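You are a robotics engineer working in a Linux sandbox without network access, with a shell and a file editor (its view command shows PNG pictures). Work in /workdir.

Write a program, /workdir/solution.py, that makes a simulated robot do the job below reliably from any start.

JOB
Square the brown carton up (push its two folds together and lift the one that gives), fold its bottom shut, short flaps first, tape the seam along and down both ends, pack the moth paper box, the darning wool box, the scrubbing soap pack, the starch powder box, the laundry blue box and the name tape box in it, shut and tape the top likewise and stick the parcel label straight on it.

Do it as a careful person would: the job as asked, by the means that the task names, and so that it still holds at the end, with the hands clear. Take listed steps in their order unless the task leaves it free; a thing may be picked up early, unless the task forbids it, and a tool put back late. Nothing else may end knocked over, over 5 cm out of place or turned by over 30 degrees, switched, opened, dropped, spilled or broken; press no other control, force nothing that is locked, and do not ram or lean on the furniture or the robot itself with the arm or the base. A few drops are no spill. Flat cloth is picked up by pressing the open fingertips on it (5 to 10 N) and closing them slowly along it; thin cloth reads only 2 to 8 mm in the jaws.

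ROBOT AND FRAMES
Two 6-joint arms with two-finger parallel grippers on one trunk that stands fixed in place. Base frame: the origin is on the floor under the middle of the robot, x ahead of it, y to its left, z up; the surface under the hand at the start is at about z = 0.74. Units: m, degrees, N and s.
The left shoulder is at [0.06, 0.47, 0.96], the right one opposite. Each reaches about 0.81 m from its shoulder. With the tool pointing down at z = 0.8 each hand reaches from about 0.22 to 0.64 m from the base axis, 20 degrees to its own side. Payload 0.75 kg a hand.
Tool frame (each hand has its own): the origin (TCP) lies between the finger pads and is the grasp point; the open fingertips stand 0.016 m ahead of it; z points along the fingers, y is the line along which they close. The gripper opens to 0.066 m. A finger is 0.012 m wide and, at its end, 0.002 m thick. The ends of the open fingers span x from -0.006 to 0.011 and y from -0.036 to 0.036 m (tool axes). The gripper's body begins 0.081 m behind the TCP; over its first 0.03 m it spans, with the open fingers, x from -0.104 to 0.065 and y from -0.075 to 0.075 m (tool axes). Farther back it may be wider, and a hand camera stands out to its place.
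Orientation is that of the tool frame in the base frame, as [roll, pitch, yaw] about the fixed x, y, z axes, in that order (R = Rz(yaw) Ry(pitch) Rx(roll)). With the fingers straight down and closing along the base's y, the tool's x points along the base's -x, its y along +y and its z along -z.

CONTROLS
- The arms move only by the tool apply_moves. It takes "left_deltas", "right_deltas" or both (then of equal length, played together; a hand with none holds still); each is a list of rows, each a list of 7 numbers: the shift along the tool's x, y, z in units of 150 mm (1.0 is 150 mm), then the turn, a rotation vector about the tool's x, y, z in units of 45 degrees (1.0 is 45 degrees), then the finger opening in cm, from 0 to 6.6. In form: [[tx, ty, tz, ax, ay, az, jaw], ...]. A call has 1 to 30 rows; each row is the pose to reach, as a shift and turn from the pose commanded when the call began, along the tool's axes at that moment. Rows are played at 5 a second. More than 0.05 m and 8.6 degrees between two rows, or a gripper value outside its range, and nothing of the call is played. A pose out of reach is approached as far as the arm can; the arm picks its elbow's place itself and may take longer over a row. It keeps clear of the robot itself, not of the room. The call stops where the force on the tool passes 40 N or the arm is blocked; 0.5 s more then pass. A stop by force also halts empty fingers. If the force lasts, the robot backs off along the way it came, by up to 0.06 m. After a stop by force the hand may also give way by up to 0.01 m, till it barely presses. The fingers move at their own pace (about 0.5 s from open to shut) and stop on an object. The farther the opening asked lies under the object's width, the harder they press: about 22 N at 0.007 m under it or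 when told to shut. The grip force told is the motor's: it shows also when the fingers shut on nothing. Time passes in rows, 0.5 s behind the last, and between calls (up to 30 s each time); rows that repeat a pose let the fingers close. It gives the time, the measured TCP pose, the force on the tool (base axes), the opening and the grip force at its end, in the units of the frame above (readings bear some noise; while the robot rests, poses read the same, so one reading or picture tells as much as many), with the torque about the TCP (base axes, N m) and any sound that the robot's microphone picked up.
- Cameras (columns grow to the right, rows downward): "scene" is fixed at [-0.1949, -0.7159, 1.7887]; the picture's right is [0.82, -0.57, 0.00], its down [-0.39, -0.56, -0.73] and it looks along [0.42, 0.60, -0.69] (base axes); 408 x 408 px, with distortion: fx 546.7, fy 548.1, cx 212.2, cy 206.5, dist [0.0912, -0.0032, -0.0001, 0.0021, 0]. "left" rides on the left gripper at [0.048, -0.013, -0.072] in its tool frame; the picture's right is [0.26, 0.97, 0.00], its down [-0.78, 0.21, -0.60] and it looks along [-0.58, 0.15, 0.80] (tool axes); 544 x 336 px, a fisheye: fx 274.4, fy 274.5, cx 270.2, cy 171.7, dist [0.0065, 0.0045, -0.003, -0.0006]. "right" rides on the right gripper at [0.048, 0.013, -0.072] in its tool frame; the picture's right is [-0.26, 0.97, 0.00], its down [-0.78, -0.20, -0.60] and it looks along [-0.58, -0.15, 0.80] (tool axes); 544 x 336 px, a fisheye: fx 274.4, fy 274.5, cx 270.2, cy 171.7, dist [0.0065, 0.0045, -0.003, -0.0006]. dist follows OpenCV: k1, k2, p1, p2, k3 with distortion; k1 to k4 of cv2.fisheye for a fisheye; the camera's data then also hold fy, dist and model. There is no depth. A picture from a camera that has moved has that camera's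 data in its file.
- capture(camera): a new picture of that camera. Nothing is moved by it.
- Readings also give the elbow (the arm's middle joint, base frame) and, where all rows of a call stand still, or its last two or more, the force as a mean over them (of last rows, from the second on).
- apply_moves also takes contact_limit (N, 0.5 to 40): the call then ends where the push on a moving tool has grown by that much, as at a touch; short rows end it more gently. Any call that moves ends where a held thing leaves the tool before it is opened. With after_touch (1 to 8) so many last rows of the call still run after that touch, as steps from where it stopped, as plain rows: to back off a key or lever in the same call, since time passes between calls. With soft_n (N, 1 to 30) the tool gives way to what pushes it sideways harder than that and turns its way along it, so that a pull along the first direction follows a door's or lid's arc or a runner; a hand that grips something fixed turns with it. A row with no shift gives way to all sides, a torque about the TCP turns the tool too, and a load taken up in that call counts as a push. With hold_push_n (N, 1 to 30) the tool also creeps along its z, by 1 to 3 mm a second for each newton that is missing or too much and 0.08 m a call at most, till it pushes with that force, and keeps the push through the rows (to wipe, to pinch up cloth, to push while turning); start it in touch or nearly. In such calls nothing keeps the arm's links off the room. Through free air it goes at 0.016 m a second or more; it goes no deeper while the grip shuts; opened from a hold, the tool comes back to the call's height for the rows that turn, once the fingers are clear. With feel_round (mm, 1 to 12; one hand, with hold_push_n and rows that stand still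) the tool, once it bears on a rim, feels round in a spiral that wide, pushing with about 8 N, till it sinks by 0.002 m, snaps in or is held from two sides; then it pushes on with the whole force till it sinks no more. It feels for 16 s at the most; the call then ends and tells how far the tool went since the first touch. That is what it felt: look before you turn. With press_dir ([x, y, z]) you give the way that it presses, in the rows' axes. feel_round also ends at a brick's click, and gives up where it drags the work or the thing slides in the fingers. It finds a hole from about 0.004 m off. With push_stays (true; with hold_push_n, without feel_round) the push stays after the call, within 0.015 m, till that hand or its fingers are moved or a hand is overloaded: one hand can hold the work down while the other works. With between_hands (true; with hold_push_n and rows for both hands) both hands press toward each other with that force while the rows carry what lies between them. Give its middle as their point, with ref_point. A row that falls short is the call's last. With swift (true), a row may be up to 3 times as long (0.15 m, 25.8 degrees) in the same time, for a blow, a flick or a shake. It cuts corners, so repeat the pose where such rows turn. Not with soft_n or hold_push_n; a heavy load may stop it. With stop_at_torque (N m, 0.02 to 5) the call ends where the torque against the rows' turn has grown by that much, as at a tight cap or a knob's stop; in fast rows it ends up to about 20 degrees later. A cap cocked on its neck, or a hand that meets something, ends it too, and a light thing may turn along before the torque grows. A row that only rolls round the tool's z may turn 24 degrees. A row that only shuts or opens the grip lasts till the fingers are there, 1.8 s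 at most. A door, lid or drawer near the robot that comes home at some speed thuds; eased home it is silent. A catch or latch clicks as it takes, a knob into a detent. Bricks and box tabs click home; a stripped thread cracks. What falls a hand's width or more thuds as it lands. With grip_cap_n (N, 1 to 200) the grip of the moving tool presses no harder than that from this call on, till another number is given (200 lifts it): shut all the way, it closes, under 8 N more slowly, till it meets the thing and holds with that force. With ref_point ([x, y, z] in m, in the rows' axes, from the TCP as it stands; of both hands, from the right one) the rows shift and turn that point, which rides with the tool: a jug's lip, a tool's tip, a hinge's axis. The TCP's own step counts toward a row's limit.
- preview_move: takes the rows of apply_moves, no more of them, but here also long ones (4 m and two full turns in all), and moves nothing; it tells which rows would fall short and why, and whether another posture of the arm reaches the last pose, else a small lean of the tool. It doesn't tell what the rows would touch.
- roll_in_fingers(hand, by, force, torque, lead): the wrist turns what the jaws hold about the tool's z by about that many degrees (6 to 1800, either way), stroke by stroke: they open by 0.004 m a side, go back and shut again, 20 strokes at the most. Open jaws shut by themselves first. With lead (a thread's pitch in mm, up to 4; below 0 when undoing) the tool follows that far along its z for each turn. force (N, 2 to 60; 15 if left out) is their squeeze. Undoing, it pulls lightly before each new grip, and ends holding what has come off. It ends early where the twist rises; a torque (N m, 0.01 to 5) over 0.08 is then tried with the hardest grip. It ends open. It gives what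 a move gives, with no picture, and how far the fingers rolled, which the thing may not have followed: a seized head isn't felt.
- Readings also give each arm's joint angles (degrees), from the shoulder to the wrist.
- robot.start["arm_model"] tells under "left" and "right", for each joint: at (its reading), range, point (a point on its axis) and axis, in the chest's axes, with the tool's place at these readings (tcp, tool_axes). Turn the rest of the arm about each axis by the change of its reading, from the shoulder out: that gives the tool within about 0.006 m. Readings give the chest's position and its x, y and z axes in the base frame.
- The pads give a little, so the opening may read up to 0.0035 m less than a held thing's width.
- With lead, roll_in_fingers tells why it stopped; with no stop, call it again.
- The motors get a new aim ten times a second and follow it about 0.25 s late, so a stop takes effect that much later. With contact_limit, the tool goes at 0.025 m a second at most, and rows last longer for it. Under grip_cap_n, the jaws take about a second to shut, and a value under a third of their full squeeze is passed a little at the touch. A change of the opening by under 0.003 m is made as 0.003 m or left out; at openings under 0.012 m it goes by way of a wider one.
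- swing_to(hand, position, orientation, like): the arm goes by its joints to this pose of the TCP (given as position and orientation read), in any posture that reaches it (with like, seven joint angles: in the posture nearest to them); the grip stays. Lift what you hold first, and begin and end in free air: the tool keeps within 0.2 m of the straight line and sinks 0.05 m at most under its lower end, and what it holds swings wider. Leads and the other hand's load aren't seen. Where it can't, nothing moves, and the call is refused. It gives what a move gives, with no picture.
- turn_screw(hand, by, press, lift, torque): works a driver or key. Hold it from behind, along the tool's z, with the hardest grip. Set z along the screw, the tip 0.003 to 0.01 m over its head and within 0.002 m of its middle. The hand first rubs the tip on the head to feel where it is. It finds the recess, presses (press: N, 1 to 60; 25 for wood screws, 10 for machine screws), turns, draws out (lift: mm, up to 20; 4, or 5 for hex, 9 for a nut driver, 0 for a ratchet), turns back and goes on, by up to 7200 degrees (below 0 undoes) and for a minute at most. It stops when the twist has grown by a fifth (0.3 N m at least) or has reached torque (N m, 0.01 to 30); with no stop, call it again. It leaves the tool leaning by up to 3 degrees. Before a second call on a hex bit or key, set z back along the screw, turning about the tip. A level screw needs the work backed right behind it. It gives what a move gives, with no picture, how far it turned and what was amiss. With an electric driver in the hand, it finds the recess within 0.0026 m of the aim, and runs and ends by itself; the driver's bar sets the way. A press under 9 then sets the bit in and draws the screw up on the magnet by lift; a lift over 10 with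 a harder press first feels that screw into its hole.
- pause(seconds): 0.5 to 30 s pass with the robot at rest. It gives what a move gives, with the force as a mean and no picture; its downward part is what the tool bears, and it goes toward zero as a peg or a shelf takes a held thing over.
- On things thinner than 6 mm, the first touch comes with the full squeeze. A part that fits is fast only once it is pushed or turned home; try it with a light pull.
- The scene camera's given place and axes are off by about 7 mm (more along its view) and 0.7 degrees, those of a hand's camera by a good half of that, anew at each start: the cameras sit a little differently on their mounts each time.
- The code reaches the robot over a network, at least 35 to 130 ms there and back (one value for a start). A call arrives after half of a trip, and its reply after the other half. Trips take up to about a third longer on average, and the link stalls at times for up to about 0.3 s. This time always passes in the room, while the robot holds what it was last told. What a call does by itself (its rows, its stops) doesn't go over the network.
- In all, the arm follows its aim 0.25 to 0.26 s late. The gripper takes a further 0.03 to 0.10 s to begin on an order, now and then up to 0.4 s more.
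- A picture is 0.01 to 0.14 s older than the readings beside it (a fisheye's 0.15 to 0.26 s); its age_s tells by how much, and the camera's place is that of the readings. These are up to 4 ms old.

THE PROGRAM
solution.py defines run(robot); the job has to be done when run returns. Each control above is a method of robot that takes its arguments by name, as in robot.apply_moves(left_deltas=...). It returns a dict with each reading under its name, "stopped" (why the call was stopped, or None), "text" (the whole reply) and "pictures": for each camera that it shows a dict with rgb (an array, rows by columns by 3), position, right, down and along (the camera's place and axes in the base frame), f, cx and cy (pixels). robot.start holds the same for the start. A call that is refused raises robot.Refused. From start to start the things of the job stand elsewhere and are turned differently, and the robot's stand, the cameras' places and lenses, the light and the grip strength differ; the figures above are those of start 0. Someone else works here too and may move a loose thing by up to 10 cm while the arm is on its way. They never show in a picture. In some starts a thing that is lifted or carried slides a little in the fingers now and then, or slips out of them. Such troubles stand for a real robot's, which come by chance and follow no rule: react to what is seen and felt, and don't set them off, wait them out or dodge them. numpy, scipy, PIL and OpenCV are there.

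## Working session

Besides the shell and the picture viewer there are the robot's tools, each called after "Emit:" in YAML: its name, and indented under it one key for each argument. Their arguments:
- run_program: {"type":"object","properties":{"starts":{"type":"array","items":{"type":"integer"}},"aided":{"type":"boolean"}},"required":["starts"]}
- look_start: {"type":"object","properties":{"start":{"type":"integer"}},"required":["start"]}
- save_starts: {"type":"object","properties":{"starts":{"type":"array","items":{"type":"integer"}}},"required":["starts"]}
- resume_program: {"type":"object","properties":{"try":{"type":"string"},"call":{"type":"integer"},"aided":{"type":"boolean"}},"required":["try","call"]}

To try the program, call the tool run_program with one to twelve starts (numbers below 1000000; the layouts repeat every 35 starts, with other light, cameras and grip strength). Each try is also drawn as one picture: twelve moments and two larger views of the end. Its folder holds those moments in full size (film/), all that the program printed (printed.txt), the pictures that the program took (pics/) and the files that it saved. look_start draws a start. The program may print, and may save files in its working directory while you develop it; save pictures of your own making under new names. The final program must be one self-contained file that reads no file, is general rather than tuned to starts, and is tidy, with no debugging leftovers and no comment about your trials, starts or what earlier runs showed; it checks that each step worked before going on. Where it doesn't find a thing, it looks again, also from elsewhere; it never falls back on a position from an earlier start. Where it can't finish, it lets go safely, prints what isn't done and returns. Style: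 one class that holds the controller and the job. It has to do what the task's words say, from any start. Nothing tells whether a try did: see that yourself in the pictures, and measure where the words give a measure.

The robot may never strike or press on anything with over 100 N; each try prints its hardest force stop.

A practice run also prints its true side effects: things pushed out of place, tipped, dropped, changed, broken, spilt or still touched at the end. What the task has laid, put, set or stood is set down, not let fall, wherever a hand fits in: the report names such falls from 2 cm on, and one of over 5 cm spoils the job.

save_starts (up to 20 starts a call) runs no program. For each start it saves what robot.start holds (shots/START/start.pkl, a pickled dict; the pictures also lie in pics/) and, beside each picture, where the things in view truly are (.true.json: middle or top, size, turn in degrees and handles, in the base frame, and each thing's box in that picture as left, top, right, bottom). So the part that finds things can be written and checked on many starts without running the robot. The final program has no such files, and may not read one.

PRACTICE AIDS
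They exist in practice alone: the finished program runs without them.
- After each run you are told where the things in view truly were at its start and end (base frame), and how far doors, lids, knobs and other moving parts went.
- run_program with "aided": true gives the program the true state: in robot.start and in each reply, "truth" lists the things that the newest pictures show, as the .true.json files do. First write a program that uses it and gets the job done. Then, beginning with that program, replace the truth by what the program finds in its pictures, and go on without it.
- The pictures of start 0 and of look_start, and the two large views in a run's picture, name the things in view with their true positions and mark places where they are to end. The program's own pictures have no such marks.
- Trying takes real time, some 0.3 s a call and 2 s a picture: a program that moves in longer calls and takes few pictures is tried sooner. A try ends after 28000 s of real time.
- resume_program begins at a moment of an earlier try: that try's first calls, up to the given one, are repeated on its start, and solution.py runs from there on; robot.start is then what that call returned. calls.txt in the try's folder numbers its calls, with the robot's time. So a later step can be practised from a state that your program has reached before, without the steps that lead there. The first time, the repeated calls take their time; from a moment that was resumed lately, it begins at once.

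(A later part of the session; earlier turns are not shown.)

```bash
cd /workdir && cat src/40_control.py src/50_sight.py
```

```text
class Packer:
    """The controller of both arms and the steps of the job."""

    def __init__(self, robot):
        self.robot = robot
        self.now = robot.start
        self.arm = {hand: SimpleNamespace(jaw=6.6, load=None, held=NOTHING, fault=np.zeros(12)) for hand in HANDS}
        self.blocks = {"table": Block(vec(0.6, 0), 0, (3, 3), TABLE + 0.08),
                       "stand": Block(vec(-0.2, 0), 0, (0.74, 1.4), TABLE + 0.09),
                       "board": Block(vec(0.85, 0), 0, (0.4, 1.0), BOARD_TOP)}
        self.carton = SimpleNamespace(pose=None, attitude=LYING, wall=2.0, flaps=np.zeros((2, 4)))
        self.free = self.bench = self.gun_home = None
        self.cameras = {}
        for hand in HANDS:
            self.rest(hand)
            if hand in self.now.get("pictures", {}):
                view = view_of(hand, self.reading(hand), self.now["pictures"][hand])
                self.cameras[hand] = view.eye, view.mount

    # ------------------------------------------------------------ motion

    def call(self, name, **arguments):
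        reply = getattr(self.robot, name)(**arguments)
        if "left_position" in reply:
            self.now = reply
        return reply

    def reading(self, hand):
        """The joint angles as they read; the tool's pose tells them more finely."""
        q = np.delete(vec(*self.now[hand + "_joint angles"]), 2)
        R = Rotation.from_euler("xyz", self.now[hand + "_orientation"], degrees=True).as_matrix()
        return nearest(hand, q, vec(*self.now[hand + "_position"]), R) if abs(q[4]) > 8 else q

    def joints(self, hand):
        return self.reading(hand) + self.arm[hand].fault[:6]

    def pose(self, hand):
        return forward(hand, self.joints(hand))

    def point(self, hand, offset):
        p, R = self.pose(hand)
        return p + R @ np.asarray(offset, float)

    def width(self, hand):
        return self.now[hand + "_width"]

    def rest(self, hand):
        """Take the place where the arm has come to rest as its goal."""
        arm = self.arm[hand]
        arm.p, arm.R = self.pose(hand)
        arm.q, arm.push, arm.way, arm.trim = self.joints(hand), ZERO, np.zeros(6), np.zeros(6)
        arm.command = self.lead(hand, arm.q, arm.way, arm.push)

    def lead(self, hand, q, way, push):
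        """The pose to command so that the soft joints come to rest at q and press with `push`."""
        arm = self.arm[hand]
        give = sag(hand, q)
        if arm.load is not None:
            give = give + yielding(hand, q, -UP * arm.load[0], arm.load[1])
        friction = JOINT_FRICTION + FRICTION_PER_SAG * np.abs(give)
        return forward(hand, q - arm.fault[:6] - give + way * friction + yielding(hand, q, push) + arm.trim)

    def play(self, tracks, **options):
        """Play rows of (joint angles, opening, push) for one or both hands; tells why they were stopped."""
        commands = {hand: [] for hand in tracks}
        for rows in zip(*tracks.values()):
            last = {hand: (commands[hand] or [self.arm[hand].command])[-1] for hand in tracks}
            goal = {}
            for hand, (q, jaw, push) in zip(tracks, rows):
                arm = self.arm[hand]
                arm.way = np.clip(arm.way + np.clip(2 * (q - arm.q) / 0.3, -2, 2), -1, 1)
                arm.q, arm.jaw, arm.push = q, jaw, push
                goal[hand] = self.lead(hand, q, arm.way, push)
            spin = {hand: rotvec(last[hand][1].T @ goal[hand][1]) for hand in tracks}
            count = max(1 + int(max(np.linalg.norm(goal[hand][0] - last[hand][0]) / 0.049,
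                                    np.linalg.norm(spin[hand]) / 8.4)) for hand in tracks)
            for hand in tracks:
                p, R = last[hand][:2]
                commands[hand] += [(p + t * (goal[hand][0] - p), R @ from_rotvec(t * spin[hand]), self.arm[hand].jaw)
                                   for t in np.arange(1, count + 1) / count]
        for first in range(0, len(next(iter(commands.values()))), 30):
            rows = {}
            for hand in tracks:
                arm, part = self.arm[hand], commands[hand][first:first + 30]
                p, R = arm.command
                rows[hand + "_deltas"] = [[*map(float, R.T @ (there - p) / 0.15),
                                           *map(float, rotvec(R.T @ turned) / 45), float(jaw)]
                                          for there, turned, jaw in part]
                arm.command = part[-1][:2]
                arm.p, arm.R = forward(hand, arm.q)
            reply = self.call("apply_moves", **rows, **options)
            stopped = reply["stopped"] or ("out of reach" in reply["text"] and "out of reach")
            if stopped:
                for hand in tracks:
                    self.rest(hand)
                return stopped
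        return None

    def move(self, left=None, right=None, step=0.03, swivel=5.5, **options):
        """Move one or both hands in straight lines through a waypoint each, or through lists of equal length."""
        paths = {hand: [path] if isinstance(path, Aim) else path
                 for hand, path in zip(HANDS, (left, right)) if path is not None}
        tracks = {hand: [] for hand in paths}
        last = {hand: Aim(arm.p, arm.R, arm.jaw, arm.push) for hand, arm in self.arm.items() if hand in paths}
        for aims in zip(*paths.values()):
            goal = {hand: Aim(*(old if new is None else new for old, new in zip(last[hand], target)))
                    for hand, target in zip(paths, aims)}
            spin = {hand: rotvec(last[hand].R.T @ goal[hand].R) for hand in paths}
            count = max(1, *(int(np.ceil(max(np.linalg.norm(goal[hand].p - last[hand].p) / step,
                                             np.linalg.norm(spin[hand]) / swivel,
                                             np.linalg.norm(goal[hand].push - last[hand].push) / 3) - 1e-6))
                             for hand in paths))
            for hand, track in tracks.items():
                a, b = last[hand], goal[hand]
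                for t in np.arange(1, count + 1) / count:
                    q = nearest(hand, track[-1][0] if track else self.arm[hand].q,
                                a.p + t * (b.p - a.p), a.R @ from_rotvec(t * spin[hand]))
                    track.append((q, b.jaw, a.push + t * (b.push - a.push)))
            last = goal
        return self.play(tracks, **options)

    def go(self, hand, path, **options):
        return self.move(**{hand: path}, **options)

    def shift(self, hand, by, jaw=None, push=None, **options):
        return self.go(hand, Aim(self.arm[hand].p + by, None, jaw, push), **options)

    def room(self, hand, q):
        """How far an arm and what it holds stay from the other arm, from its own shoulder and from each block."""
        arm, other = self.arm[hand], self.arm[OTHER[hand]]
        points, others = body(hand, q, arm.jaw, arm.held), body(OTHER[hand], other.q, other.jaw, other.held)
        return np.append(cdist(points, others).min() - 0.04, clearances(hand, points, self.blocks.values()))

    def route(self, hand, goal):
        """What a way through free air lacks in room, and its corners in joint angles."""
        start, ways = self.arm[hand].q, []
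        for lifts in itertools.product((0, 12, 25, 40), repeat=2):
            first, last = (q - vec(0, np.clip(q[1] + 95, 0, lift), 0, 0, 0, 0) for q, lift in zip((start, goal), lifts))
            if start[4] * goal[4] > 0:
                ways.append([start, first, last, goal])
            for station in (first[:3], last[:3], READY):
                before, after = (np.concatenate([station, q[3:]]) for q in (start, goal))
                if start[4] * goal[4] > 0:
                    ways.append([start, first, before, after, last, goal])
                    continue
                for q in (before, after):  # the wrist is stretched in a step of its own
                    bent = [vec(*q[:4], np.copysign(20, end[4]), q[5]) for end in (start, goal)]
                    ways.append([start, first, before, *bent, after, last, goal])
        wanted = np.minimum(0.03, np.minimum(self.room(hand, start), self.room(hand, goal)) - 0.004)
        best = np.inf, None
        for way in sorted(ways, key=lambda way: sweep(np.diff(way, axis=0)).sum()):
            lack = 0
            for q in (q for a, b in zip(way, way[1:]) for q in np.linspace(a, b, 2 + int(sweep(b - a) / 4))[1:]):
                lack = max(lack, (wanted - self.room(hand, q)).max())
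                if lack >= best[0]:
                    break
            best = min(best, (lack, way), key=lambda pair: pair[0])
            if lack <= 0:
                break
        return best

    def travel(self, left=None, right=None):
        """Go through free air to given joint angles or to the start of a path. An idle hand makes way."""
        for hand, target in zip(HANDS, (left, right)):
            if target is None:
                continue
            arm, other = self.arm[hand], self.arm[OTHER[hand]]
            if not isinstance(target, np.ndarray):
                arm.jaw = arm.jaw if target[0].jaw is None else target[0].jaw
                target = posture(hand, target)[1]
            idle = not other.push.any() and not len(other.held) and (hand == "left" or left is None)
            lack, way = self.route(hand, target)
            if idle and target is not ASIDE and (lack > 0.01 or self.room(hand, target)[0] < 0.03):
                self.withdraw(OTHER[hand])
                way = self.route(hand, target)[1]
            arm.trim, track = np.zeros(6), []
            for a, b in zip(way, way[1:]):
                poses = [forward(hand, q) for q in np.linspace(a, b, 13)]
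                pace = max(max(np.linalg.norm(end[0] - begin[0]) / 0.044, np.linalg.norm(rotvec(begin[1].T @ end[1])) / 7.5)
                           for begin, end in zip(poses, poses[1:]))
                count = int(np.ceil(max(12 * pace, np.abs(b - a).max() / 8) - 1e-6))
                track += list(np.linspace(a, b, 1 + (7 if a[4] * b[4] < 0 else count)))[1:]
            stopped = self.play({hand: [(q, arm.jaw, ZERO) for q in track + [target] * 2]})
            if stopped:
                raise Failed(f"the {hand} arm was held up on its way: {stopped}")
            arm.command = self.lead(hand, self.joints(hand), arm.way, ZERO)

    def withdraw(self, hand):
        if sweep(self.arm[hand].q - ASIDE) > 5:
            self.travel(**{hand: ASIDE})

    def settle(self, *hands, tolerance=0.0012, tries=2):
        """Take out what the joints lack of their goal."""
        for _ in range(tries):
            tracks = {}
            for hand in hands:
                arm = self.arm[hand]
                if np.linalg.norm(arm.p - self.pose(hand)[0]) > tolerance:
                    lack = arm.q - self.joints(hand)
                    lack[np.abs(lack) < 0.08] = 0
                    arm.way = np.clip(arm.way + SLACK * np.sign(lack), -1, 1)
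                    arm.trim = np.clip(arm.trim + 0.8 * lack, -3, 3)
                    tracks[hand] = [(arm.q, arm.jaw, arm.push)] * 2
            if not tracks:
                return
            self.play(tracks)

    def grip(self, hand, jaw, rows=4, **options):
        return self.go(hand, [Aim(jaw=jaw)] * rows, **options)

    def touch(self, hand, by, limit=5):
        """Move until the tool meets something; tells whether it did."""
        return bool(self.shift(hand, by, step=0.004, contact_limit=limit))

    # ------------------------------------------------------------ seeing

    def capture(self, hand):
        picture = self.call("capture", camera=hand)["pictures"][hand]
        return place(view_of(hand, self.reading(hand), picture), self.arm[hand].fault)

    def viewpoints(self, hand, target, distance, slants, turns, rolls):
        """Joint angles from which a hand's camera sees the target above the fingers."""
        eye, mount = self.cameras[hand]
        home = heading(SHOULDER[hand] - target)
        for slant, turned, roll in itertools.product(slants, turns, rolls):
            look = rz(home + turned) @ ry(slant) @ axes(-UP, X) @ rz(roll)
            R = look @ rx(-10) @ mount.T
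            easy, q = posture(hand, [aim(target - distance * look[:, 2], R, eye)])
            if easy > 0.6 and q[4] > 0 and self.room(hand, q)[1:].min() > 0.03:
                yield q

    def view_from(self, hand, q):
        self.arm[hand].jaw = 6.6
        self.travel(**{hand: q})
        return self.capture(hand)

    def look(self, hand, target, distance=0.38, slants=(15, 30, 45), turns=(0, -25, 25), rolls=range(0, 360, 45)):
        """A view of the target from the posture that is nearest."""
        options = (list(self.viewpoints(hand, target, distance, slants, turns, rolls))
                   or list(self.viewpoints(hand, target, distance + 0.06, (10, 30, 50), (0, -40, 40), range(0, 360, 45))))
        if not options:
            raise Failed(f"the {hand} camera has no view of {np.round(target, 2)}")
        return self.view_from(hand, min(options, key=lambda q: sweep(q - self.arm[hand].q)))

    def tour(self, hand, target, count=7):
        """Views of the target from postures that differ as much as they can."""
        options = list(self.viewpoints(hand, target, 0.37, (5, 25, 42), (-70, -35, 0, 35, 70), range(0, 360, 30)))
        chosen = [self.arm[hand].q]
        for _ in range(count):
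            chosen.append(max(options, key=lambda q: min(np.linalg.norm((q - other) * JOINT_SWEEP) for other in chosen)))
        chosen, views = chosen[1:], []
        while chosen:
            chosen.sort(key=lambda q: sweep(q - self.arm[hand].q))
            views.append(self.view_from(hand, chosen.pop(0)))
        return views

    def calibrate(self):
        """Find the flat carton, and from many views of it how far each arm is from its readings."""
        flat = resting(carton_plates(LYING, self.carton.wall, self.carton.flaps))
        for attempt in range(3):
            views = [self.look(hand, vec(0.44, y, TABLE), 0.42, (10 + 10 * attempt, 30), (0,))
                     for hand, y in zip(HANDS, (0.15, -0.05))]
            cells = largest(chart(views, "carton") > 0.4)
            if len(cells) < 1500:
                continue
            for hand in HANDS:
                self.withdraw(OTHER[hand])
                views += self.tour(hand, cells.mean(axis=0))
            middle, size, angle = cv2.minAreaRect(np.float32(largest(chart(views, "carton") > 0.5)[:, :2]))
            yaw = wrap(angle + 90 * (size[0] > size[1]), 180) - 90

            def shape(x):
                for view in views:
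                    place(view, x[3:].reshape(2, 12)[HANDS.index(view.hand)])
                return set_down(flat, *x[:3])

            _, x = fit(views, "carton", shape, [vec(*middle, yaw, *np.zeros(24))], vec(0.03, 0.03, 10, *FAULT_SPREAD, *FAULT_SPREAD))
            if np.median([agreement([view], "carton", shape(x)) for view in views]) > 0.8 and min(
                    agreement([view], "carton", shape(x)) for view in views) > 0.55:
                for hand, fault in zip(HANDS, x[3:].reshape(2, 12)):
                    self.arm[hand].fault, self.arm[hand].q = fault, self.arm[hand].q + fault[:6]
                    self.arm[hand].p, self.arm[hand].R = forward(hand, self.arm[hand].q)
                self.expect(pose=x[:3])
                return views
        raise Failed("the flat carton was not found")

    def survey(self):
        """Find the things, the board, the free part of the table and a place on it to work at."""
        views = self.calibrate()
        for hand, x, y in (("right", 0.42, -0.5), ("right", 0.55, -0.35), ("left", 0.42, 0.55), ("left", 0.55, 0.35)):
            views.append(self.look(hand, vec(x, y, TABLE), 0.42, (10, 25), (0,)))
        carton = self.blocks["carton"].distances(MAP.reshape(-1, 3)).reshape(MAP.shape[:2]) < 0
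        self.free = chart(views, "table") > 0.3
        middle = np.abs(MAP[0, :, 1]) < 0.5
        edge = MAP[np.argmax((self.free & ~carton)[:, middle].sum(axis=1) > 0.6 * (~carton)[:, middle].sum(axis=1)), 0, 0]
        self.free = shrunk(grown(self.free | carton, 5), 5) & (MAP[..., 0] > edge)
        self.bench = vec(max(0.385, edge + 0.07), 0.015, -88)
        white = (chart(views, "white") > 0.3) & ~self.free & (MAP[..., 0] > 0.6)
        board = largest(cv2.morphologyEx(np.uint8(grown(white, 3)), cv2.MORPH_OPEN, np.ones((3, 50), np.uint8)) > 0)
        if len(board):
            foot = board[board[:, 0] < board[:, 0].min() + 0.03]
            low, high = foot.min(axis=0), foot.max(axis=0)
            self.blocks["board"] = Block(vec(low[0] + 0.15, (low[1] + high[1]) / 2), 0, (0.3, high[1] - low[1]), BOARD_TOP)
        for name in (GUN, LABEL, *ITEMS):
            if not self.accept(name, recognise(views, name)):
                self.seek(name)
        self.blocks["table"] = self.blocks["table"]._replace(top=TABLE)

    def accept(self, name, block):
        """Note where a thing was seen, unless it was mistaken for a part of another."""
        if block is None or name in ITEMS and any(self.blocks[other].distances(block.centre[None])[0] < -0.02
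                                                  for other in (GUN, "board") if other in self.blocks):
            return False
        self.blocks[name] = block
        if name == LABEL:
            self.blocks["feeder"] = block._replace(centre=block.centre + 0.0256 * rz(block.yaw)[:, 0], size=(0.118, 0.12))
        return True

    def seek(self, name):
        """Look for a thing, first where it was and then all over the table."""
        known = self.blocks.get(name)
        near = known.centre if known else vec(0.45, 0.4 if name in ITEMS else -0.4, TABLE)
        others = [vec(x, y, TABLE) for x in (0.38, 0.58) for y in (-0.55, -0.33, -0.11, 0.11, 0.33, 0.55)]
        for index, target in enumerate([near, near] + sorted(others, key=lambda other: np.linalg.norm(other - near))):
            view = self.look(HANDS[int(target[1] < 0)], target, rolls=range(index % 2 * 90, 360, 180))
            if self.accept(name, recognise([view], name, known)):
                return
        raise Failed(f"the {name} was not found")

    def expect(self, **state):
        """Note the state of the carton."""
        carton = self.carton
        vars(carton).update(state)
        corners = resting(carton_plates(carton.attitude, carton.wall, carton.flaps)).reshape(-1, 3)
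        self.blocks["carton"] = Block(vec(*carton.pose[:2], TABLE), carton.pose[2], 2 * np.abs(corners[:, :2]).max(axis=0),
                                      TABLE + corners[:, 2].max())

    def see_carton(self, hands=HANDS, walls=()):
        """Measure the carton's place and the angles of its walls and of the flaps that are up; gives the views."""
        carton = self.carton
        loose = np.zeros((2, 4))
        if carton.attitude != LYING:
            loose[int(carton.attitude == UPRIGHT)] = 1
        free = (loose > 0) & (carton.flaps < 75)

        def shape(x):
            flaps = carton.flaps.copy()
            flaps[free] = x[4:]
            return set_down(resting(carton_plates(carton.attitude, x[3], flaps)), *x[:3])

        for attempt in range(3):
            middle = vec(*carton.pose[:2], (TABLE + self.blocks["carton"].top) / 2)
            views = [self.look(hand, middle, 0.4 + 0.02 * attempt, (25, 40), ((0, -25, 25), (-40,), (40,))[attempt])
                     for hand in (HANDS if attempt else hands)]
            poses = [carton.pose] + [(*spot, carton.pose[2] + turned) for turned in (0, -35, 35)
                                     for spot in spots(views, "carton", middle[2] - TABLE, len(views))]
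            starts = [vec(*pose, wall, *carton.flaps[free]) for pose in poses for wall in (carton.wall, *walls)]
            spread = vec(0.03, 0.03, 15, 20 if carton.attitude == LYING else 3, *[12] * free.sum())
            score, x = fit(views, "carton", shape, starts, spread, 0.85)
            if score > 0.7:
                carton.flaps[free] = x[4:]
                self.expect(pose=x[:3], wall=x[3])
                return views
        raise Failed("the carton is not as it should be")
```

```bash
cd /workdir && cat src/60_job.py
```

```text
    # ------------------------------------------------------------ taking and putting down

    def obstacles(self, *ignored):
        return [block for name, block in self.blocks.items() if name not in ignored]

    def take(self, name, choose, width, force):
        """Grip a thing where it is seen just before. choose() gives the hand and its grip, which are returned."""
        for _ in range(6):
            hand, grip = choose()
            before = self.blocks[name]
            self.withdraw(OTHER[hand])
            self.travel(**{hand: [point._replace(jaw=6.6) for point in way_in(grip, before.pose)]})
            if not self.accept(name, recognise([self.capture(hand)], name, before)):
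                self.seek(name)
            block = self.blocks[name]
            if (np.linalg.norm(block.centre - before.centre) > 0.02 or abs(wrap(block.yaw - before.yaw)) > 10
                    or block.size != before.size):
                continue
            high, low, there = way_in(grip, block.pose)
            self.go(hand, low)
            self.settle(hand)
            if not self.go(hand, there, step=0.005, contact_limit=12):
                self.settle(hand)
                self.grip(hand, 0, 8, grip_cap_n=force)
                if abs(self.width(hand) - width(block)) < 0.006:
                    return hand, grip
                self.grip(hand, grip.jaw)
            self.go(hand, high)
        raise Failed(f"the {name} could not be gripped")

    def lift_item(self, name, choose):
        hand, grip = self.take(name, choose, lambda block: block.size[1], 10)
        block, arm = self.blocks[name], self.arm[hand]
        height = block.top - TABLE
        arm.held = (cuboid((*block.size, height), UP * height / 2) - grip.p) @ grip.R
        if self.shift(hand, 0.1 * UP, step=0.02) or self.width(hand) < 0.012:
            raise Failed(f"the {name} slipped out")
        return hand, grip

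    def release(self, hand, jaw):
        self.grip(hand, jaw)
        self.arm[hand].held, self.arm[hand].load = NOTHING, None

    def lower(self, hand, point):
        """Set down what a hand holds, at this waypoint or where it meets something before it."""
        self.settle(hand)
        self.go(hand, point._replace(jaw=None), step=0.005, contact_limit=7)

    def vacant(self, block, ignored, margin):
        """Whether a block would stand on the free table, away from all things and from where the carton needs room."""
        points = block.footprint()
        cells = np.rint((points[:, :2] - MAP[0, 0, :2]) / 0.005).astype(int)
        return ((cells >= 0).all() and (cells < MAP.shape[:2]).all() and self.free[tuple(cells.T)].mean() > 0.9
                and all(other.distances(points).min() > margin for other in self.obstacles("table", ignored))
                and not self.in_the_way(block))

    def in_the_way(self, block):
        """Whether a block stands where the carton or the hands at it will pass."""
        carton, bench = self.carton, self.bench
        places = [Block(bench, bench[2], (0.36, 0.34), TABLE), Block(bench, bench[2], (0.54, 0.12), TABLE)]
        if carton.attitude == LYING and carton.wall < 45:
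            middle, along = vec(*carton.pose[:2], 0), rz(carton.pose[2])[:, 0]
            squared = vec(*(middle - 0.02 * along)[:2], carton.pose[2])
            places.append(Block(middle - 0.025 * rz(carton.pose[2])[:, 1], carton.pose[2], (0.52, 0.09), TABLE))
            places += [Block(pose, pose[2], (0.29, 0.3), TABLE) for pose in np.linspace(squared, bench, 5)]
        return any(block.gap(place) < 0 for place in places)

    def packing_choice(self, name, block):
        """The merit, hand and grip with which an item is best taken to be packed."""
        blocks = self.obstacles(name, "carton") + [Block(self.bench, self.bench[2], (0.27, 0.29), TABLE + 0.19)]
        slot = SLOTS[list(ITEMS).index(name)]
        grips = [(hand, packing_grip(hand, block, slot, flip)) for hand in HANDS for flip in (0, 180)]
        return max(((merit(hand, way_in(grip, block.pose), blocks), hand, grip) for hand, grip in grips),
                   key=lambda option: option[0])

    def plan_move(self, name):
        """A hand, a grip and a place for an item from which it is easy to pack."""
        block, blocks = self.blocks[name], self.obstacles(name)
        grips = [(merit(hand, way_in(grip, block.pose), blocks) - abs(lean) / 200, hand, grip)
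                 for hand in HANDS for lean in range(-45, 61, 15) for flip in (0, 180)
                 for grip in [item_grip(block, lean, 0, flip)]]
        grips = [option[1:] for option in sorted(grips, key=lambda option: -option[0])[:4] if option[0] > 0]
        places = [vec(x, y, TABLE) for x in np.arange(0.3, 0.67, 0.03) for y in np.arange(-0.66, 0.7, 0.03)]
        places.sort(key=lambda place: np.linalg.norm(place - vec(0.45, np.copysign(0.42, place[1]), TABLE)) + (place[1] < 0))
        for margin, (hand, grip), place in itertools.product((0.05, 0.03), grips, places):
            for turned in (0, -30, 30, -60, 60, 90, -90) if np.linalg.norm(place - SHOULDER[hand]) < 0.7 else ():
                there = block._replace(centre=place, yaw=heading(place - SHOULDER[hand]) + turned - heading(-grip.R[:, 0]))
                if (self.vacant(there, name, margin) and merit(hand, way_in(grip, there.pose), blocks) > 0.7
                        and self.packing_choice(name, there)[0] > 0.8):
                    return hand, grip, there
        raise Failed(f"there is no better place for the {name}")

    def move_item(self, name):
        plan = SimpleNamespace()

        def choose():
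            plan.hand, plan.grip, plan.there = self.plan_move(name)
            return plan.hand, plan.grip

        hand, grip = self.lift_item(name, choose)
        path = way_in(grip._replace(jaw=0), plan.there.pose)
        self.travel(**{hand: path})
        self.go(hand, raised(path[-1], 0.012))
        self.lower(hand, raised(path[-1], -0.002))
        self.release(hand, grip.jaw)
        self.go(hand, raised(path[0], 0, grip.jaw))
        self.blocks[name] = plan.there

    def take_gun(self):
        self.take(GUN, lambda: ("right", GUN_GRIP), lambda block: 0.021, 200)
        arm = self.arm["right"]
        arm.load = 3.5, 0.085 * GUN_IN_TOOL[:, 0]
        arm.held = vec((0.2, 0, 0), (0.2, -0.04, 0), (0.1, 0.07, 0), (0.1, -0.045, 0), (-0.1, 0, 0)) @ GUN_IN_TOOL.T
        if self.shift("right", 0.05 * UP, step=0.006) or self.shift("right", 0.16 * UP, step=0.012) or self.width("right") < 0.012:
            raise Failed("the tape gun slipped out")

    def put_gun(self, block):
        """Set the gun's nose down and lower its handle about it."""
        arc = [Aim(GUN_GRIP.p + 0.2 * vec(1 - cosd(angle), 0, sind(angle)), DOWN, 0) for angle in (GUN_DROOP, 30, 20, 10, 0)]
        path = placed([raised(arc[0], 0.08), raised(arc[0], 0.02), *arc], *block.pose)
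        self.travel(right=path)
        self.go("right", path[1])
        self.settle("right")
        self.go("right", path[2:], step=0.01)
        self.release("right", GUN_GRIP.jaw)
        self.shift("right", 0.12 * UP)
        self.blocks[GUN] = block

    def plan_parking(self):
        """The nearest place for the gun that is out of the way."""
        gun, blocks = self.blocks[GUN], self.obstacles(GUN)
        options = [gun._replace(centre=vec(x, y, TABLE), yaw=yaw) for x in np.arange(0.3, 0.7, 0.03)
                   for y in np.arange(-0.75, -0.2, 0.03) for yaw in range(-105, 76, 15)]
        options.sort(key=lambda there: np.linalg.norm(there.centre - gun.centre) + abs(there.yaw - gun.yaw) / 600)
        for margin, there in itertools.product((0.03, 0.015), options):
            path = placed([raised(GUN_GRIP, 0.2)], *there.pose) + way_in(GUN_GRIP, there.pose)
            if self.vacant(there, GUN, margin) and merit("right", path, blocks) > 0.6:
                return there
        raise Failed("there is no room for the tape gun")

    def make_room(self):
        """Move aside what is in the carton's way, and bring near what could not be packed from where it is."""
        for name in ITEMS:
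            if self.in_the_way(self.blocks[name]) or self.packing_choice(name, self.blocks[name])[0] < 0.5:
                self.move_item(name)
        if self.in_the_way(self.blocks[GUN]):
            there = self.plan_parking()
            self.take_gun()
            self.gun_home = self.blocks[GUN]
            self.put_gun(there)

    # ------------------------------------------------------------ squaring and turning the carton

    def at_carton(self, path, hand="left"):
        x, y, yaw = self.carton.pose
        return placed(path, x, y, yaw + 180 * HANDS.index(hand))

    def both(self, path):
        return [self.at_carton(path, hand) for hand in HANDS]

    def prise(self, height):
        """Push the folds together and lift the right one; tells whether the carton now stands open between the fingers."""
        start, (x, y, yaw) = self.carton.wall, self.carton.pose
        Y0 = rz(yaw)
        along, far = Y0[:, 0], Y0[:, 1]
        fold = vec(x, y, TABLE) - (LONG + SHORT * cosd(start)) / 2 * along - 0.03 * far

        def rise(angle):
            return SHORT * (along * cosd(angle) + UP * sind(angle))

        def fingers(left, right, leans=(0, 0), push=ZERO):
            return (aim(left, Y0 @ leaning(18 + leans[0]) @ rz(180), TIP_EDGE, 0, 0.85 * push),
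                    aim(right, Y0 @ rz(180) @ leaning(22 + leans[1]) @ rz(180), TIP_EDGE, 0, -push))

        left, right = fold - 0.008 * along, fold + (LONG + 0.01) * along + rise(start)
        self.travel(*pair(fingers(left + up * UP, right + up * UP) for up in (0.1, 0.02)))
        self.move(*fingers(left + 0.02 * UP, right + 0.02 * UP))
        self.settle(*HANDS)
        self.touch("left", -0.035 * UP)
        left = self.point("left", TIP_EDGE)
        self.go("left", Aim(push=-3 * UP))
        if start < 8:
            self.touch("right", -0.04 * UP)
            right[2] = self.point("right", TIP_EDGE)[2] + height
            self.shift("right", 0.008 * UP)
        self.go("right", [fingers(left, right - k * along)[1] for k in (0, 0.005)], step=0.004)
        self.settle("right")
        self.go("right", fingers(left, right - 0.022 * along, push=3 * along)[1], step=0.004)
        right[:2] = self.point("right", TIP_EDGE)[:2]
        self.move(Aim(push=13 * along - 3 * UP), fingers(left, right, push=22 * along)[1])
        span = self.span()

        def swing(angle, force, leans=(0, 0), slide=0.0, up=0.006):
            tip = right - 0.005 * along + rise(max(angle, start)) - rise(start)
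            offset = slide * along
            return self.move(*fingers(left + up * UP + offset, tip + offset, leans, force * unit(tip - left)), step=0.008, swivel=3)

        if start < 8:
            for leans in ((0, 0), (-10, -10), (8, -10), (8, 8), (-10, 8), (0, 0)):
                swing(14, 22, leans, up=0.005)
                if span - self.span() > 0.002:
                    break
        swing(24, 12 if start < 24 else 5)
        swing(35, 7 if start < 35 else 4, up=0.008)
        if start < 24 and span - self.span() < 0.008:
            swing(start, 7)
            self.move(*fingers(left - 0.01 * along + 0.01 * UP, right + 0.02 * along + 0.01 * UP), step=0.008)
            self.move(*fingers(left - 0.01 * along + 0.1 * UP, right + 0.02 * along + 0.1 * UP))
            return False
        slide = np.clip((vec(*self.bench[:2], TABLE) - fold) @ along - LONG / 2, 0.06, 0.15)
        swing(55, 4, (8, 8), slide / 2, 0.012)
        swing(75, 3, (18, 16), slide, 0.015)
        swing(97, 2, (28, 23), slide, 0.015)
        middle = self.point("right", TIP_EDGE) + 0.03 * far - (LONG / 2 + CARD + SHORT / 2 * cosd(97)) * along
        self.expect(pose=vec(*middle[:2], yaw), wall=97)
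        return True

    def span(self):
        return np.linalg.norm(self.point("left", TIP_EDGE) - self.point("right", TIP_EDGE))

    def overbend(self, seconds):
        """Lean the open carton over to the left for a while, so that its creases let it stand square."""
        along, wall = rz(self.carton.pose[2])[:, 0], self.carton.wall
        self.go("left", [Aim(self.arm["left"].p - back * along + up * UP, push=ZERO) for back, up in ((0.03, 0.02), (0.07, 0.2))])
        R = leaning(35) @ rz(90)
        top = vec(0.06 + SHORT / 2 * cosd(wall), 0, SHORT + 2 * CARD)
        self.go("left", self.at_carton([aim(top + vec(-0.1, 0, 0.06), R, TIP), aim(top + 0.02 * UP, R, TIP)]))
        if not self.touch("left", -0.05 * UP):
            raise Failed("the carton fell flat again")
        top, R = self.point("left", TIP), self.arm["left"].R
        self.go("left", Aim(push=-6 * UP))
        self.go("right", [Aim(self.arm["right"].p + back * along + up * UP, push=ZERO) for back, up in ((0.04, 0.03), (0.1, 0.11))])

        def arc(angle, force):
            return aim(top + SHORT * (along * (cosd(angle) - cosd(wall)) + UP * (sind(angle) - sind(wall))), R, TIP, 0, -force * UP)

        self.go("left", [arc(angle, 6 if angle < 130 else 3) for angle in range(105, 146, 10)], step=0.01)
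        self.call("pause", seconds=seconds)
        self.go("left", [arc(angle, 1) for angle in range(138, 97, -8)], step=0.015)
        self.shift("left", 0.06 * UP, push=ZERO)

    def square(self):
        seconds = 6
        for height in (0.002, 0.004, 0.0, 0.006, 0.002, 0.004, 0.001, 0.003):
            self.see_carton(walls=(2, 20, 45, 70, 90))
            if 84 < self.carton.wall < 100:
                return
            if self.prise(height):
                self.overbend(seconds)
                seconds = min(30, 2 * seconds)
                self.expect(wall=90)
        raise Failed("the carton does not stay square")

    def handle(self, attitude, roll, hold):
        """Squeeze the carton between the hands, turn it to an attitude and set it down at the work place."""
        carton = self.carton
        start, first = carton.pose.copy(), carton.attitude
        start[2] = self.bench[2] + wrap(start[2] - self.bench[2], 180)

        def stage(share, up=0.0, gap=0.0, force=0.0):
            now = first + share * (attitude - first)
            height = up - carton_plates(now, 90, carton.flaps)[..., 2].min()
            return [placed(squeeze_aim(hand, now, roll, hold, height, gap, force), *(start + share * (self.bench - start)))
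                    for hand in HANDS]

        lift = 0.015 if attitude != first else 0.005
        carrying = [stage(share, lift, 0, 13) for share in np.linspace(0, 1, 10)]
        self.travel(*pair([stage(0, 0.08, 0.04), stage(0, 0, 0.02), *carrying]))
        self.move(*stage(0, 0, 0.02))
        self.settle(*HANDS)
        self.move(*pair([stage(0), stage(0, force=13)]), step=0.008)
        self.move(*pair(carrying), step=0.015)
        self.move(*stage(1, force=13), step=0.005)
        self.move(*pair([stage(1), stage(1, 0, 0.03)]), step=0.01)
        self.move(*stage(1, 0.1, 0.05))
        self.expect(pose=self.bench.copy(), attitude=attitude, wall=90)

    def centre_carton(self, hands=HANDS):
        """See the carton, and bring it back to the work place if it has strayed."""
        for _ in range(3):
            self.see_carton(hands)
            off = self.carton.pose - self.bench
            if np.linalg.norm(off[:2]) < 0.025 and abs(wrap(off[2], 180)) < 9:
                return
            inverted = self.carton.attitude == INVERTED
            self.handle(self.carton.attitude, 90 if inverted else -90, ZERO if inverted else 0.028 * Y)
        raise Failed("the carton does not stay at the work place")

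    def invert(self):
        self.handle(INVERTED, 90, 0.05 * UP)

    def set_upright(self):
        self.centre_carton()
        self.handle(LYING, 90, 0.05 * UP)
        self.see_carton()
        self.handle(UPRIGHT, -90, vec(0, 0.03, 0.05))

    def spin(self):
        """Turn the carton end for end where it stands, in two quarter turns between two fingertips."""
        height = self.rim() - 0.03
        for distance, lever, start in ((SHORT / 2 + 0.0055, 0.09, wrap(self.carton.pose[2] + 90, 180)), (LONG / 2 + 0.0055, 0.06, 0)):
            def stage(azimuth, gap=0.0, up=0.0):
                return placed(couple_aims(azimuth, distance + gap + 0.008 * cosd(azimuth), lever, height + up), *self.carton.pose[:2], 0)

            path = [stage(start, 0.02, 0.06), stage(start, 0.02), *map(stage, np.linspace(start, 92, 10)),
                    stage(92, 0.02), stage(92, 0.03, 0.06)]
            self.travel(*pair(path))
            self.move(*path[1])
            self.settle(*HANDS)
            self.move(*pair(path[2:-2]), step=0.012)
            self.move(*pair(path[-2:]))
            self.expect(pose=vec(*self.carton.pose[:2], 0 if lever > 0.07 else self.bench[2]))

    # ------------------------------------------------------------ flaps and tape

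    def rim(self):
        """The height above the table of the long flaps' creases at the end that is up."""
        return HEIGHT + (FLAP if self.carton.attitude == INVERTED else CARD / 2)

    def upper_flaps(self):
        return self.carton.flaps[int(self.carton.attitude == UPRIGHT)]

    def fold(self, way_there, way_back, seconds):
        """Both hands bend a flap each, hold it so that the crease sets, and let it spring back."""
        self.travel(*self.both(way_there))
        self.move(*self.both(way_there[1]))
        self.settle(*HANDS)
        self.move(*self.both(way_there[2:]), step=0.012)
        self.call("pause", seconds=seconds)
        self.move(*self.both(way_back), step=0.015)

    def flare(self):
        """Bend the long flaps outward, so that the hand fits in between them."""
        def at(angle, force=0.0, gap=0.0):
            return long_flap_aim(self.rim(), -angle, -1, force, gap)

        self.fold([raised(at(0, gap=0.015), 0.06), at(0, gap=0.015), *(at(angle, 6 * (angle > 0)) for angle in range(0, 61, 10))],
                  [*map(at, range(50, 9, -10)), raised(at(10), 0.06)], 1)
        self.upper_flaps()[LONG_FLAPS] = -25
        self.expect()

    def fold_short_flaps(self, farthest, seconds):
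        def at(angle, radius=0.06, force=0.0):
            return short_flap_aim(self.rim() - CARD, angle, radius, force)

        start = self.upper_flaps()[SHORT_FLAPS].min()
        self.fold([raised(at(start - 25, 0.07), 0.06), at(start - 25, 0.07),
                   *(at(angle, force=4.5 * (angle > start)) for angle in np.linspace(start, farthest, 11))],
                  [*map(at, np.linspace(farthest - 15, 70, 5)), at(20, 0.13)], seconds)
        self.upper_flaps()[SHORT_FLAPS] = 85
        self.expect()

    def fold_long_flaps(self):
        def at(angle, force=0.0, gap=0.0):
            return long_flap_aim(self.rim(), angle, 1, force, gap)

        start = self.upper_flaps()[LONG_FLAPS].min()
        self.fold([raised(at(start, gap=0.018), 0.06), at(start, gap=0.018),
                   *(at(angle, 6 * (angle > start)) for angle in np.linspace(start, 90, 11))],
                  [*map(at, range(80, 29, -10)), raised(at(30), 0.06)], 15)
        self.upper_flaps()[LONG_FLAPS] = 52
        self.expect()

    def pin(self):
        """Press both long flaps shut with the left hand's open fingers, near the left end."""
        def at(up, force=0.0):
            return aim(vec(-0.07, 0, self.rim() + CARD / 2 + up), leaning(45), TIP, 6.6, -force * UP)

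        self.travel(left=self.at_carton([at(0.085), at(0)]))
        self.settle("left")
        self.go("left", self.at_carton([at(0), at(0, 22)]), step=0.008)
        self.upper_flaps()[LONG_FLAPS] = 90
        self.expect()

    def lay_tape(self):
        """Roll tape up the right end and along the seam to past its middle, and cut it by lifting the gun."""
        top = self.rim() + CARD / 2
        path = self.at_carton([roller_aim(x, top + z, slope, push) for x, z, slope, push in (
            (0.17, 0.06, 105, ZERO), (0.15, -0.048, 105, ZERO), (0.13, -0.048, 105, ZERO), (0.115, -0.048, 105, -6 * X),
            (0.115, -0.003, 105, -6 * X), (0.12, 0.012, 105, -4 * X), (0.12, 0.032, 105, ZERO), (0.09, 0.032, 105, ZERO),
            (0.09, 0.017, 105, -5 * UP), (0.05, 0.017, 110, -5 * UP), (-0.02, 0.017, 115, -5 * UP),
            (-0.02, 0.17, 115, ZERO), (0.2, 0.17, 110, ZERO))])
        self.travel(right=path)
        self.go("right", path[1])
        self.settle("right")
        self.go("right", path[2:-2], step=0.006)
        self.go("right", path[-2], step=0.012)
        self.go("right", path[-1])

    def tape_half(self):
        self.centre_carton()
        self.take_gun()
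        place = self.blocks[GUN]
        self.pin()
        self.lay_tape()
        self.shift("left", 0.1 * UP, push=ZERO)
        self.put_gun(place)

    def seal(self, farthest, seconds):
        """Fold the flaps that are up, the short ones first, and tape the seam from both ends."""
        self.centre_carton()
        self.fold_short_flaps(farthest, seconds)
        self.centre_carton()
        self.fold_long_flaps()
        self.tape_half()
        self.see_carton()
        self.spin()
        self.tape_half()

    # ------------------------------------------------------------ packing and the label

    def pack(self, index):
        name, slot = list(ITEMS)[index], SLOTS[index]
        hand, grip = self.lift_item(name, lambda: self.packing_choice(name, self.blocks[name])[1:])
        block = self.blocks.pop(name)
        height, side = block.top - TABLE, -SIDE[hand]
        floor = 2 * CARD + max([list(ITEMS.values())[under][1][2] for under in slot[2]], default=0)
        along, row, flip = side * slot[0], side * slot[1], rz(heading(-grip.R[:, 0]))

        def at(x, y, z, tilt):
            turned = rx(tilt * row) @ flip
            return self.at_carton(Aim(vec(x, y * row, z) + turned @ (grip.p - UP * height / 2), turned @ grip.R), hand)

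        z = floor + block.size[1] / 2 * sind(20) + height / 2 * cosd(20)
        path = [at(0.4 * along - 0.07, 0, 0.24, 0), at(0.4 * along - 0.02, 0.01, 0.225, 5), at(0.4 * along, 0.025, 0.16, 15),
                at(along, 0.04, z + 0.04, 20), at(along, 0.04, z + 0.012, 20), at(along, 0.04, z, 20)]
        self.travel(**{hand: path})
        self.go(hand, path[1:5], step=0.015)
        self.lower(hand, path[5])
        self.release(hand, 100 * block.size[1] + 0.9)
        self.go(hand, path[3::-1], step=0.015)

    def run(self):
        self.survey()
        self.make_room()
        self.square()
        self.invert()
        self.seal(148, 4)
        self.set_upright()
        self.centre_carton()
        self.flare()
        for index in range(len(ITEMS)):
            self.centre_carton()
            self.pack(index)
        self.seal(130, 25)
```

```bash
cd /workdir && cat dev/tail.py dev/mk.sh dev/logs.sh dev/off.py dev/dry.py; ls runs | tail -20; ls shots | head -50
```

```text
# ======================================================================= practice only
import pickle, json, os, builtins, traceback
A=np.array
def print(*a,**k):
    if os.path.exists('.link'):
        with open('log.txt','a') as f: builtins.print(*a,file=f)
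    else: builtins.print(*a,**k)
def f3(v,n=3): return '['+' '.join(f'{x:.{n}f}' for x in v)+']'
class Dev(Packer):
    def __init__(s,robot,state=None):
        s.n=0; s.T={}; s.last=[]; s.loud=True; Packer.__init__(s,robot); s.note(robot.start)
        if state:
            s.__dict__.update(pickle.load(open('/workdir/runs/'+state+'.state','rb'))); s.loud=True
            s.blocks.update({k:Block(*b) for k,b in getattr(s,'B',{}).items()})
            for a in s.arm.values(): a.__dict__.setdefault('held',np.zeros((0,3))); a.__dict__.setdefault('fault',np.zeros(12))
    def note(s,r):
        for t in r.get('truth') or []: s.T[t['name']]=t
    def call(s,name,**kw):
        r=Packer.call(s,name,**kw); s.n+=1; s.note(r); s.reply=r
        if name=='apply_moves':
            x=[l for l in r['text'].split('\n') if not l.startswith(('time','left_','right_','chest','left joints allow','right joints allow','stops so far'))]
            if x and 'as much as was asked' not in x[0]: print('  >>',s.n,' | '.join(x)[:150])
        return r
    def play(s,tracks,**kw):
        for h,t in tracks.items():
            Q=A([s.arm[h].q]+[x[0] for x in t]); w=[]
            if min(margin(q) for q in Q)<1.5: w.append('LIMIT '+f3(min(Q,key=margin),0))
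            if np.abs(np.diff(Q,axis=0)).max()>25: w.append('JUMP')
            if max(stretch(h,*forward(h,q)) for q in Q)>REACH-1e-4: w.append('REACH')
            if w: print('  !!',s.n,h,*w)
        q0={h:nearest(h,s.arm[h].q,*s.pose(h)) for h in tracks}; st=Packer.play(s,tracks,**kw)
        with open('data.pkl','ab') as f:
            for h in tracks: a=s.arm[h]; pickle.dump(dict(n=s.n,h=h,st=st,rows=len(tracks[h]),q=a.q,way=a.way,trim=a.trim,push=a.push,q0=q0[h],qm=nearest(h,a.q,*s.pose(h)),qc=nearest(h,a.q,*a.command),F=s.now[h+'_wrist_force']),f)
        return st
    def save(s,name):
        pickle.dump({k:v for k,v in s.__dict__.items() if k not in('robot','now','blocks','reply')}|{'B':{k:tuple(b) for k,b in s.blocks.items()}},open(name+'.state','wb')); print('CHECKPOINT',name,'call',s.n)
    def show(s,tag='',hands=HANDS):
        for h in ([hands] if isinstance(hands,str) else hands):
            p,R=s.pose(h); a=s.arm[h]
            print(f"{s.n} {tag} {h[0].upper()} p{f3(p)} e{f3((p-a.p)*1000,0)} r{f3(rotvec(R@a.R.T),0)} F{f3(s.now[h+'_wrist_force'],0)} w{s.width(h)*1000:.1f} q{f3(a.q[3:],0)}")
    def capture(s,h):
        v=Packer.capture(s,h); s.last=s.reply.get('truth') or []; cv2.imwrite(f'v{s.n:04d}{h[0]}.png',s.reply['pictures'][h]['rgb'][:,:,::-1])
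        pickle.dump(dict(hand=h,q=v.q,pic={k:x for k,x in s.reply['pictures'][h].items() if k!='rgb'},fault=s.arm[h].fault,truth=s.last,way=s.arm[h].way,load=s.arm[h].load,w=s.width(h),tag=getattr(s,'tag','')),open(f'v{s.n:04d}{h[0]}.pkl','wb')); v.n=s.n
        return v
    def pic(s,cam,name=None):
        r=s.call('capture',camera=cam); p=r['pictures'][cam]
        if name: s.keep(p,name,r.get('truth'))
        s.last=r.get('truth') or []
        return p
    def keep(s,p,name,truth=None):
        cv2.imwrite(f'{name}.png',p['rgb'][:,:,::-1]); json.dump({k:(v.tolist() if hasattr(v,'tolist') else v) for k,v in p.items() if k!='rgb'}|{'truth':truth,'read':{k:v for k,v in s.now.items() if k.startswith(('left_','right_'))}},open(name+'.json','w'))
    def tell(s,tag=''):
        o=[]
        for t in s.last:
            n=t['name']
            if n=='brown carton': o.append(f"C{f3(t['centre'])} yaw{t['yaw']} tilt{t['tilt']}")
            elif n.startswith('brown carton') and 'now' in t: o.append(''.join(w[:2] for w in n.split()[2:4])+f"={t['now']:.0f}")
            elif n=='brown carton inside': o.append('in'+f3(t['top'])+f" y{t['yaw']:.0f}")
            elif n=='red tape gun' and t['centre'][2]>0.772: o.append(f"G{f3(t['centre'])} yaw{t['yaw']} tilt{t['tilt']} h{t.get('handles')}")
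        print('   T',tag,' '.join(sorted(o)))
    def wall(s):
        a=[180-t['now'] if 'back' in t['name'] else t['now'] for t in s.last if t['name'].endswith('wall') and 'now' in t]
        return a[0] if a else -1
    def snap(s,name,cams=('scene',)):
        seen={}
        for c in cams: s.pic(c,f'{s.n:03d}_{name}_{c[0]}'); seen.update({t['name']:t for t in s.last})
        s.last=list(seen.values()); s.tell(name)

def run(robot):
    try: trial(robot)
    except BaseException as e: print('CRASH',traceback.format_exc()[-1200:])
#!/bin/bash
# src/*.py + practice subclass + helper experiments + stdin -> solution.py
cd /workdir; cat src/*.py dev/tail.py dev/exp.py - > solution.py; python3 -c "import solution"
#!/bin/bash
# logs of the newest run number (all starts); N = lines
cd /workdir; n=$(ls runs | sort | tail -1 | cut -d_ -f1); for R in runs/${n}_*; do echo "== $R"; cut -c1-${W:-170} $R/log.txt | tail -${N:-60}; grep -A12 Traceback $R/printed.txt | tail -8; done
"""offline access to the program's pieces"""
import glob,json,pickle,sys
exec(''.join(open(f).read() for f in sorted(glob.glob('/workdir/src/*.py'))+['/workdir/dev/tail.py','/workdir/dev/exp.py']))
def start(n): return pickle.load(open(f'/workdir/shots/{n}/start.pkl','rb'))
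def things(n):
    T={}
    for c in ('scene','left','right'):
        for t in json.load(open(f'/workdir/shots/{n}/pics/000_{c}.true.json'))['things']: T[t['name']]=t
    return T
def tile(ims,cols,path='/workdir/tmp/m.png'):
    h=max(i.shape[0] for i in ims); w=max(i.shape[1] for i in ims); out=np.zeros((h*-(-len(ims)//cols),w*cols,3),np.uint8)
    for k,i in enumerate(ims): out[k//cols*h:k//cols*h+i.shape[0],k%cols*w:k%cols*w+i.shape[1]]=i
    cv2.imwrite(path,out[:,:,::-1])
def loadviews(run):
    out=[]
    for f in sorted(glob.glob(f'/workdir/runs/{run}/v????[lr].pkl')):
        d=pickle.load(open(f,'rb')); rgb=cv2.imread(f[:-4]+'.png')[:,:,::-1].copy(); v=place(view_of(d['hand'],d['q'],d['pic']|{'rgb':rgb}),d['fault']); v.rgb=rgb; v.d=d; v.n=int(f[-9:-5]); v.truth={t['name']:t for t in d['truth']}; out.append(v)
    return out
def draw(v,solids,colour=None,label=''):
    im=v.rgb.copy(); yy,xx=np.indices(im.shape[:2])
    if colour:
        for p in project(v,v.origin+patches(v,colour).border@v.axes.T).round().astype(int): im[min(p[1],335),min(p[0],543)]=(255,0,255)
    if len(solids):
        m=(beyond(v,solids,rays(v,np.stack([xx,yy],-1)))<0).reshape(im.shape[:2]); im[m&~shrunk(m,3)]=(0,255,255)
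    cv2.putText(im,f'{v.n} {label}',(5,330),0,0.5,(255,255,0),1); return im

def topview(V,res=0.003,z=TABLE):
    X,Y=np.meshgrid(np.arange(0.98,0.1,-res),np.arange(0.85,-0.85,-res),indexing='ij'); P=np.stack([X,Y,np.full_like(X,z)],-1); st=[]
    for v in V:
        px=project(v,P).astype(np.float32); im=cv2.remap(v.rgb,px[...,0],px[...,1],cv2.INTER_LINEAR).astype(np.float32); im[~shows(v,'table',P)[1]]=np.nan; st.append(im)
    import warnings; warnings.simplefilter('ignore'); return np.nan_to_num(np.nanmedian(st,0)).astype(np.uint8)
"""kinematic dry run on the true layouts"""
exec(open('/workdir/dev/off.py').read())
import inspect,time
class Dry(Packer):
    def __init__(s,n):
        class Rb: start=start(n)
        Packer.__init__(s,Rb); T=things(n); s.w={}; s.rows=0; s.ev=[]; s.wd=0.066
        if 'brown carton' in T: t=T['brown carton']; c=A(t['centre'])+0.085*rz(t['yaw'])[:,0]
        else: t=T['brown carton inside']; c=A(t['top'])+0.085*rz(t['yaw'])[:,0]+0.045*rz(t['yaw'])[:,1]
        s.expect(pose=vec(*c[:2],t['yaw'])); S=rz(t['yaw'])[:,0]
        s.blocks['table']=s.blocks['table']._replace(top=TABLE); s.bench=vec(0.385,0.015,-88)
        for k,(col,size) in ITEMS.items(): s.blocks[k]=Block(vec(*T[k]['centre'][:2],TABLE),T[k]['yaw'],size[:2],TABLE+size[2])
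        l=T[LABEL]; s.accept(LABEL,Block(vec(*l['centre'][:2],TABLE),wrap(l['yaw']+90,180),LABEL_SIZE,TABLE+.075))
        g=T.get('red tape gun') or GUNS.get(n) or dict(centre=[min(.58,c[0]+.1+.2*S[0]),min(-.21,c[1]-.3)],yaw=0); s.blocks[GUN]=Block(vec(*g['centre'][:2],TABLE),g['yaw'],GUN_SIZE[:2],TABLE+.058)
        bx=max(0.7,*(T[k]['centre'][0]+.06 for k in ITEMS if abs(T[k]['centre'][1]-c[1])<.25),0); s.blocks['board']=Block(vec(bx+.15,c[1]),0,(.3,.42),BOARD_TOP)
        s.free=(MAP[...,0]>.29)&(np.abs(MAP[...,1]-c[1]-0.02)<.71)
        s.live=True
    live=False
    def joints(s,h): return s.arm[h].q if s.live else Packer.joints(s,h)
    def width(s,h): return s.wd
    def where(s): return '/'.join([f.function for f in inspect.stack()[2:12] if f.function not in('move','go','shift','play','<module>','run','where','warn','touch','grip','<lambda>','note')][:2][::-1])
    def warn(s,kind,val):
        k=s.where()+':'+kind; s.w[k]=min(s.w.get(k,9e9),val)
    def call(s,name,**kw): return dict(stopped=None,text='')
    def move(s,left=None,right=None,**kw):
        for h,p in zip(HANDS,(left,right)):
            for a in ([] if p is None else [p] if isinstance(p,Aim) else p):
                if a.p is not None and a.R is not None and stretch(h,a.p,a.R)>0.597: s.warn(h[0]+'reach',-round(stretch(h,a.p,a.R)*1000))
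        return Packer.move(s,left,right,**kw)
    def play(s,tracks,**kw):
        f=s.where()
        for rows in zip(*tracks.values()):
            s.rows+=1
            for h,(q,jaw,push) in zip(tracks,rows):
                a=s.arm[h]
                if np.abs(q-a.q).max()>25: s.warn(h[0]+'jump',-round(np.abs(q-a.q).max()))
                if margin(q)<2: s.warn(h[0]+'lim%d'%(1+np.argmin(np.minimum(q-JOINT_MIN,JOINT_MAX-q))),round(margin(q)))
                a.q,a.jaw,a.push=q,jaw,push; a.p,a.R=forward(h,q)
            for h in tracks:
                for k,v in zip(['other','self',*s.blocks],s.room(h,s.arm[h].q)):
                    if k=='other': v+=0.025
                    if v<0 and not(k=='carton' and 'travel' not in f) and not(k==s.target and 'travel' not in f) and not(k=='table' and v>-.012) and not (k==s.target and len(s.arm[h].held)): s.warn(h[0]+'-'+k[:6],round(v*1000))
    target=None
    def settle(s,*h,**k): pass
    def touch(s,h,by,limit=5): s.shift(h,by*0.5); return True
    def span(s): return 0.4 if s.arm['right'].p[2]>0.77 else 0.42
    def capture(s,h): return None
    def see_carton(s,hands=HANDS,walls=()):
        for h in hands: s.look(h,vec(*s.carton.pose[:2],(TABLE+s.blocks['carton'].top)/2),0.4,(25,40))
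    def take(s,name,choose,width,force):
        s.target=name; s.wd=width(s.blocks[name]); r=Packer.take(s,name,choose,width,force); s.ev.append(name[:3]+r[0][0].upper()); return r
def recognise(views,name,expected=None): return expected
GUNS={5:dict(centre=[.593,-.318],yaw=-2),19:dict(centre=[.438,-.23],yaw=15),34:dict(centre=[.474,-.397],yaw=4),12:dict(centre=[.57,-.205],yaw=-5)}
if __name__=='__main__':
    steps=sys.argv[1].split(',')
    for n in map(int,sys.argv[2:]) if len(sys.argv)>2 else range(35):
        d=Dry(n); t=time.time(); d.travel(ASIDE,ASIDE); d.w={}
        try:
            for st in steps: eval("d."+st.replace(";",",")+("" if "(" in st else "()"))
        except Failed as e: d.ev.append('FAILED '+str(e))
        print(n,'%.0fs'%(time.time()-t),*d.ev,*[f'{k}={v}' for k,v in d.w.items()])
047_start5
048_start5
049_start5
050_start5
051_start5
052_start5
053_start5
054_start5
055_start5
056_start5
057_start5
058_start5
059_start12
059_start19
059_start34
059_start5
060_start5
061_start12
061_start19
061_start34
0
1
10
11
12
13
14
15
16
17
18
19
2
20
21
22
23
24
25
26
27
28
29
3
30
31
32
33
34
35
36
37
38
39
4
5
6
7
8
9
```

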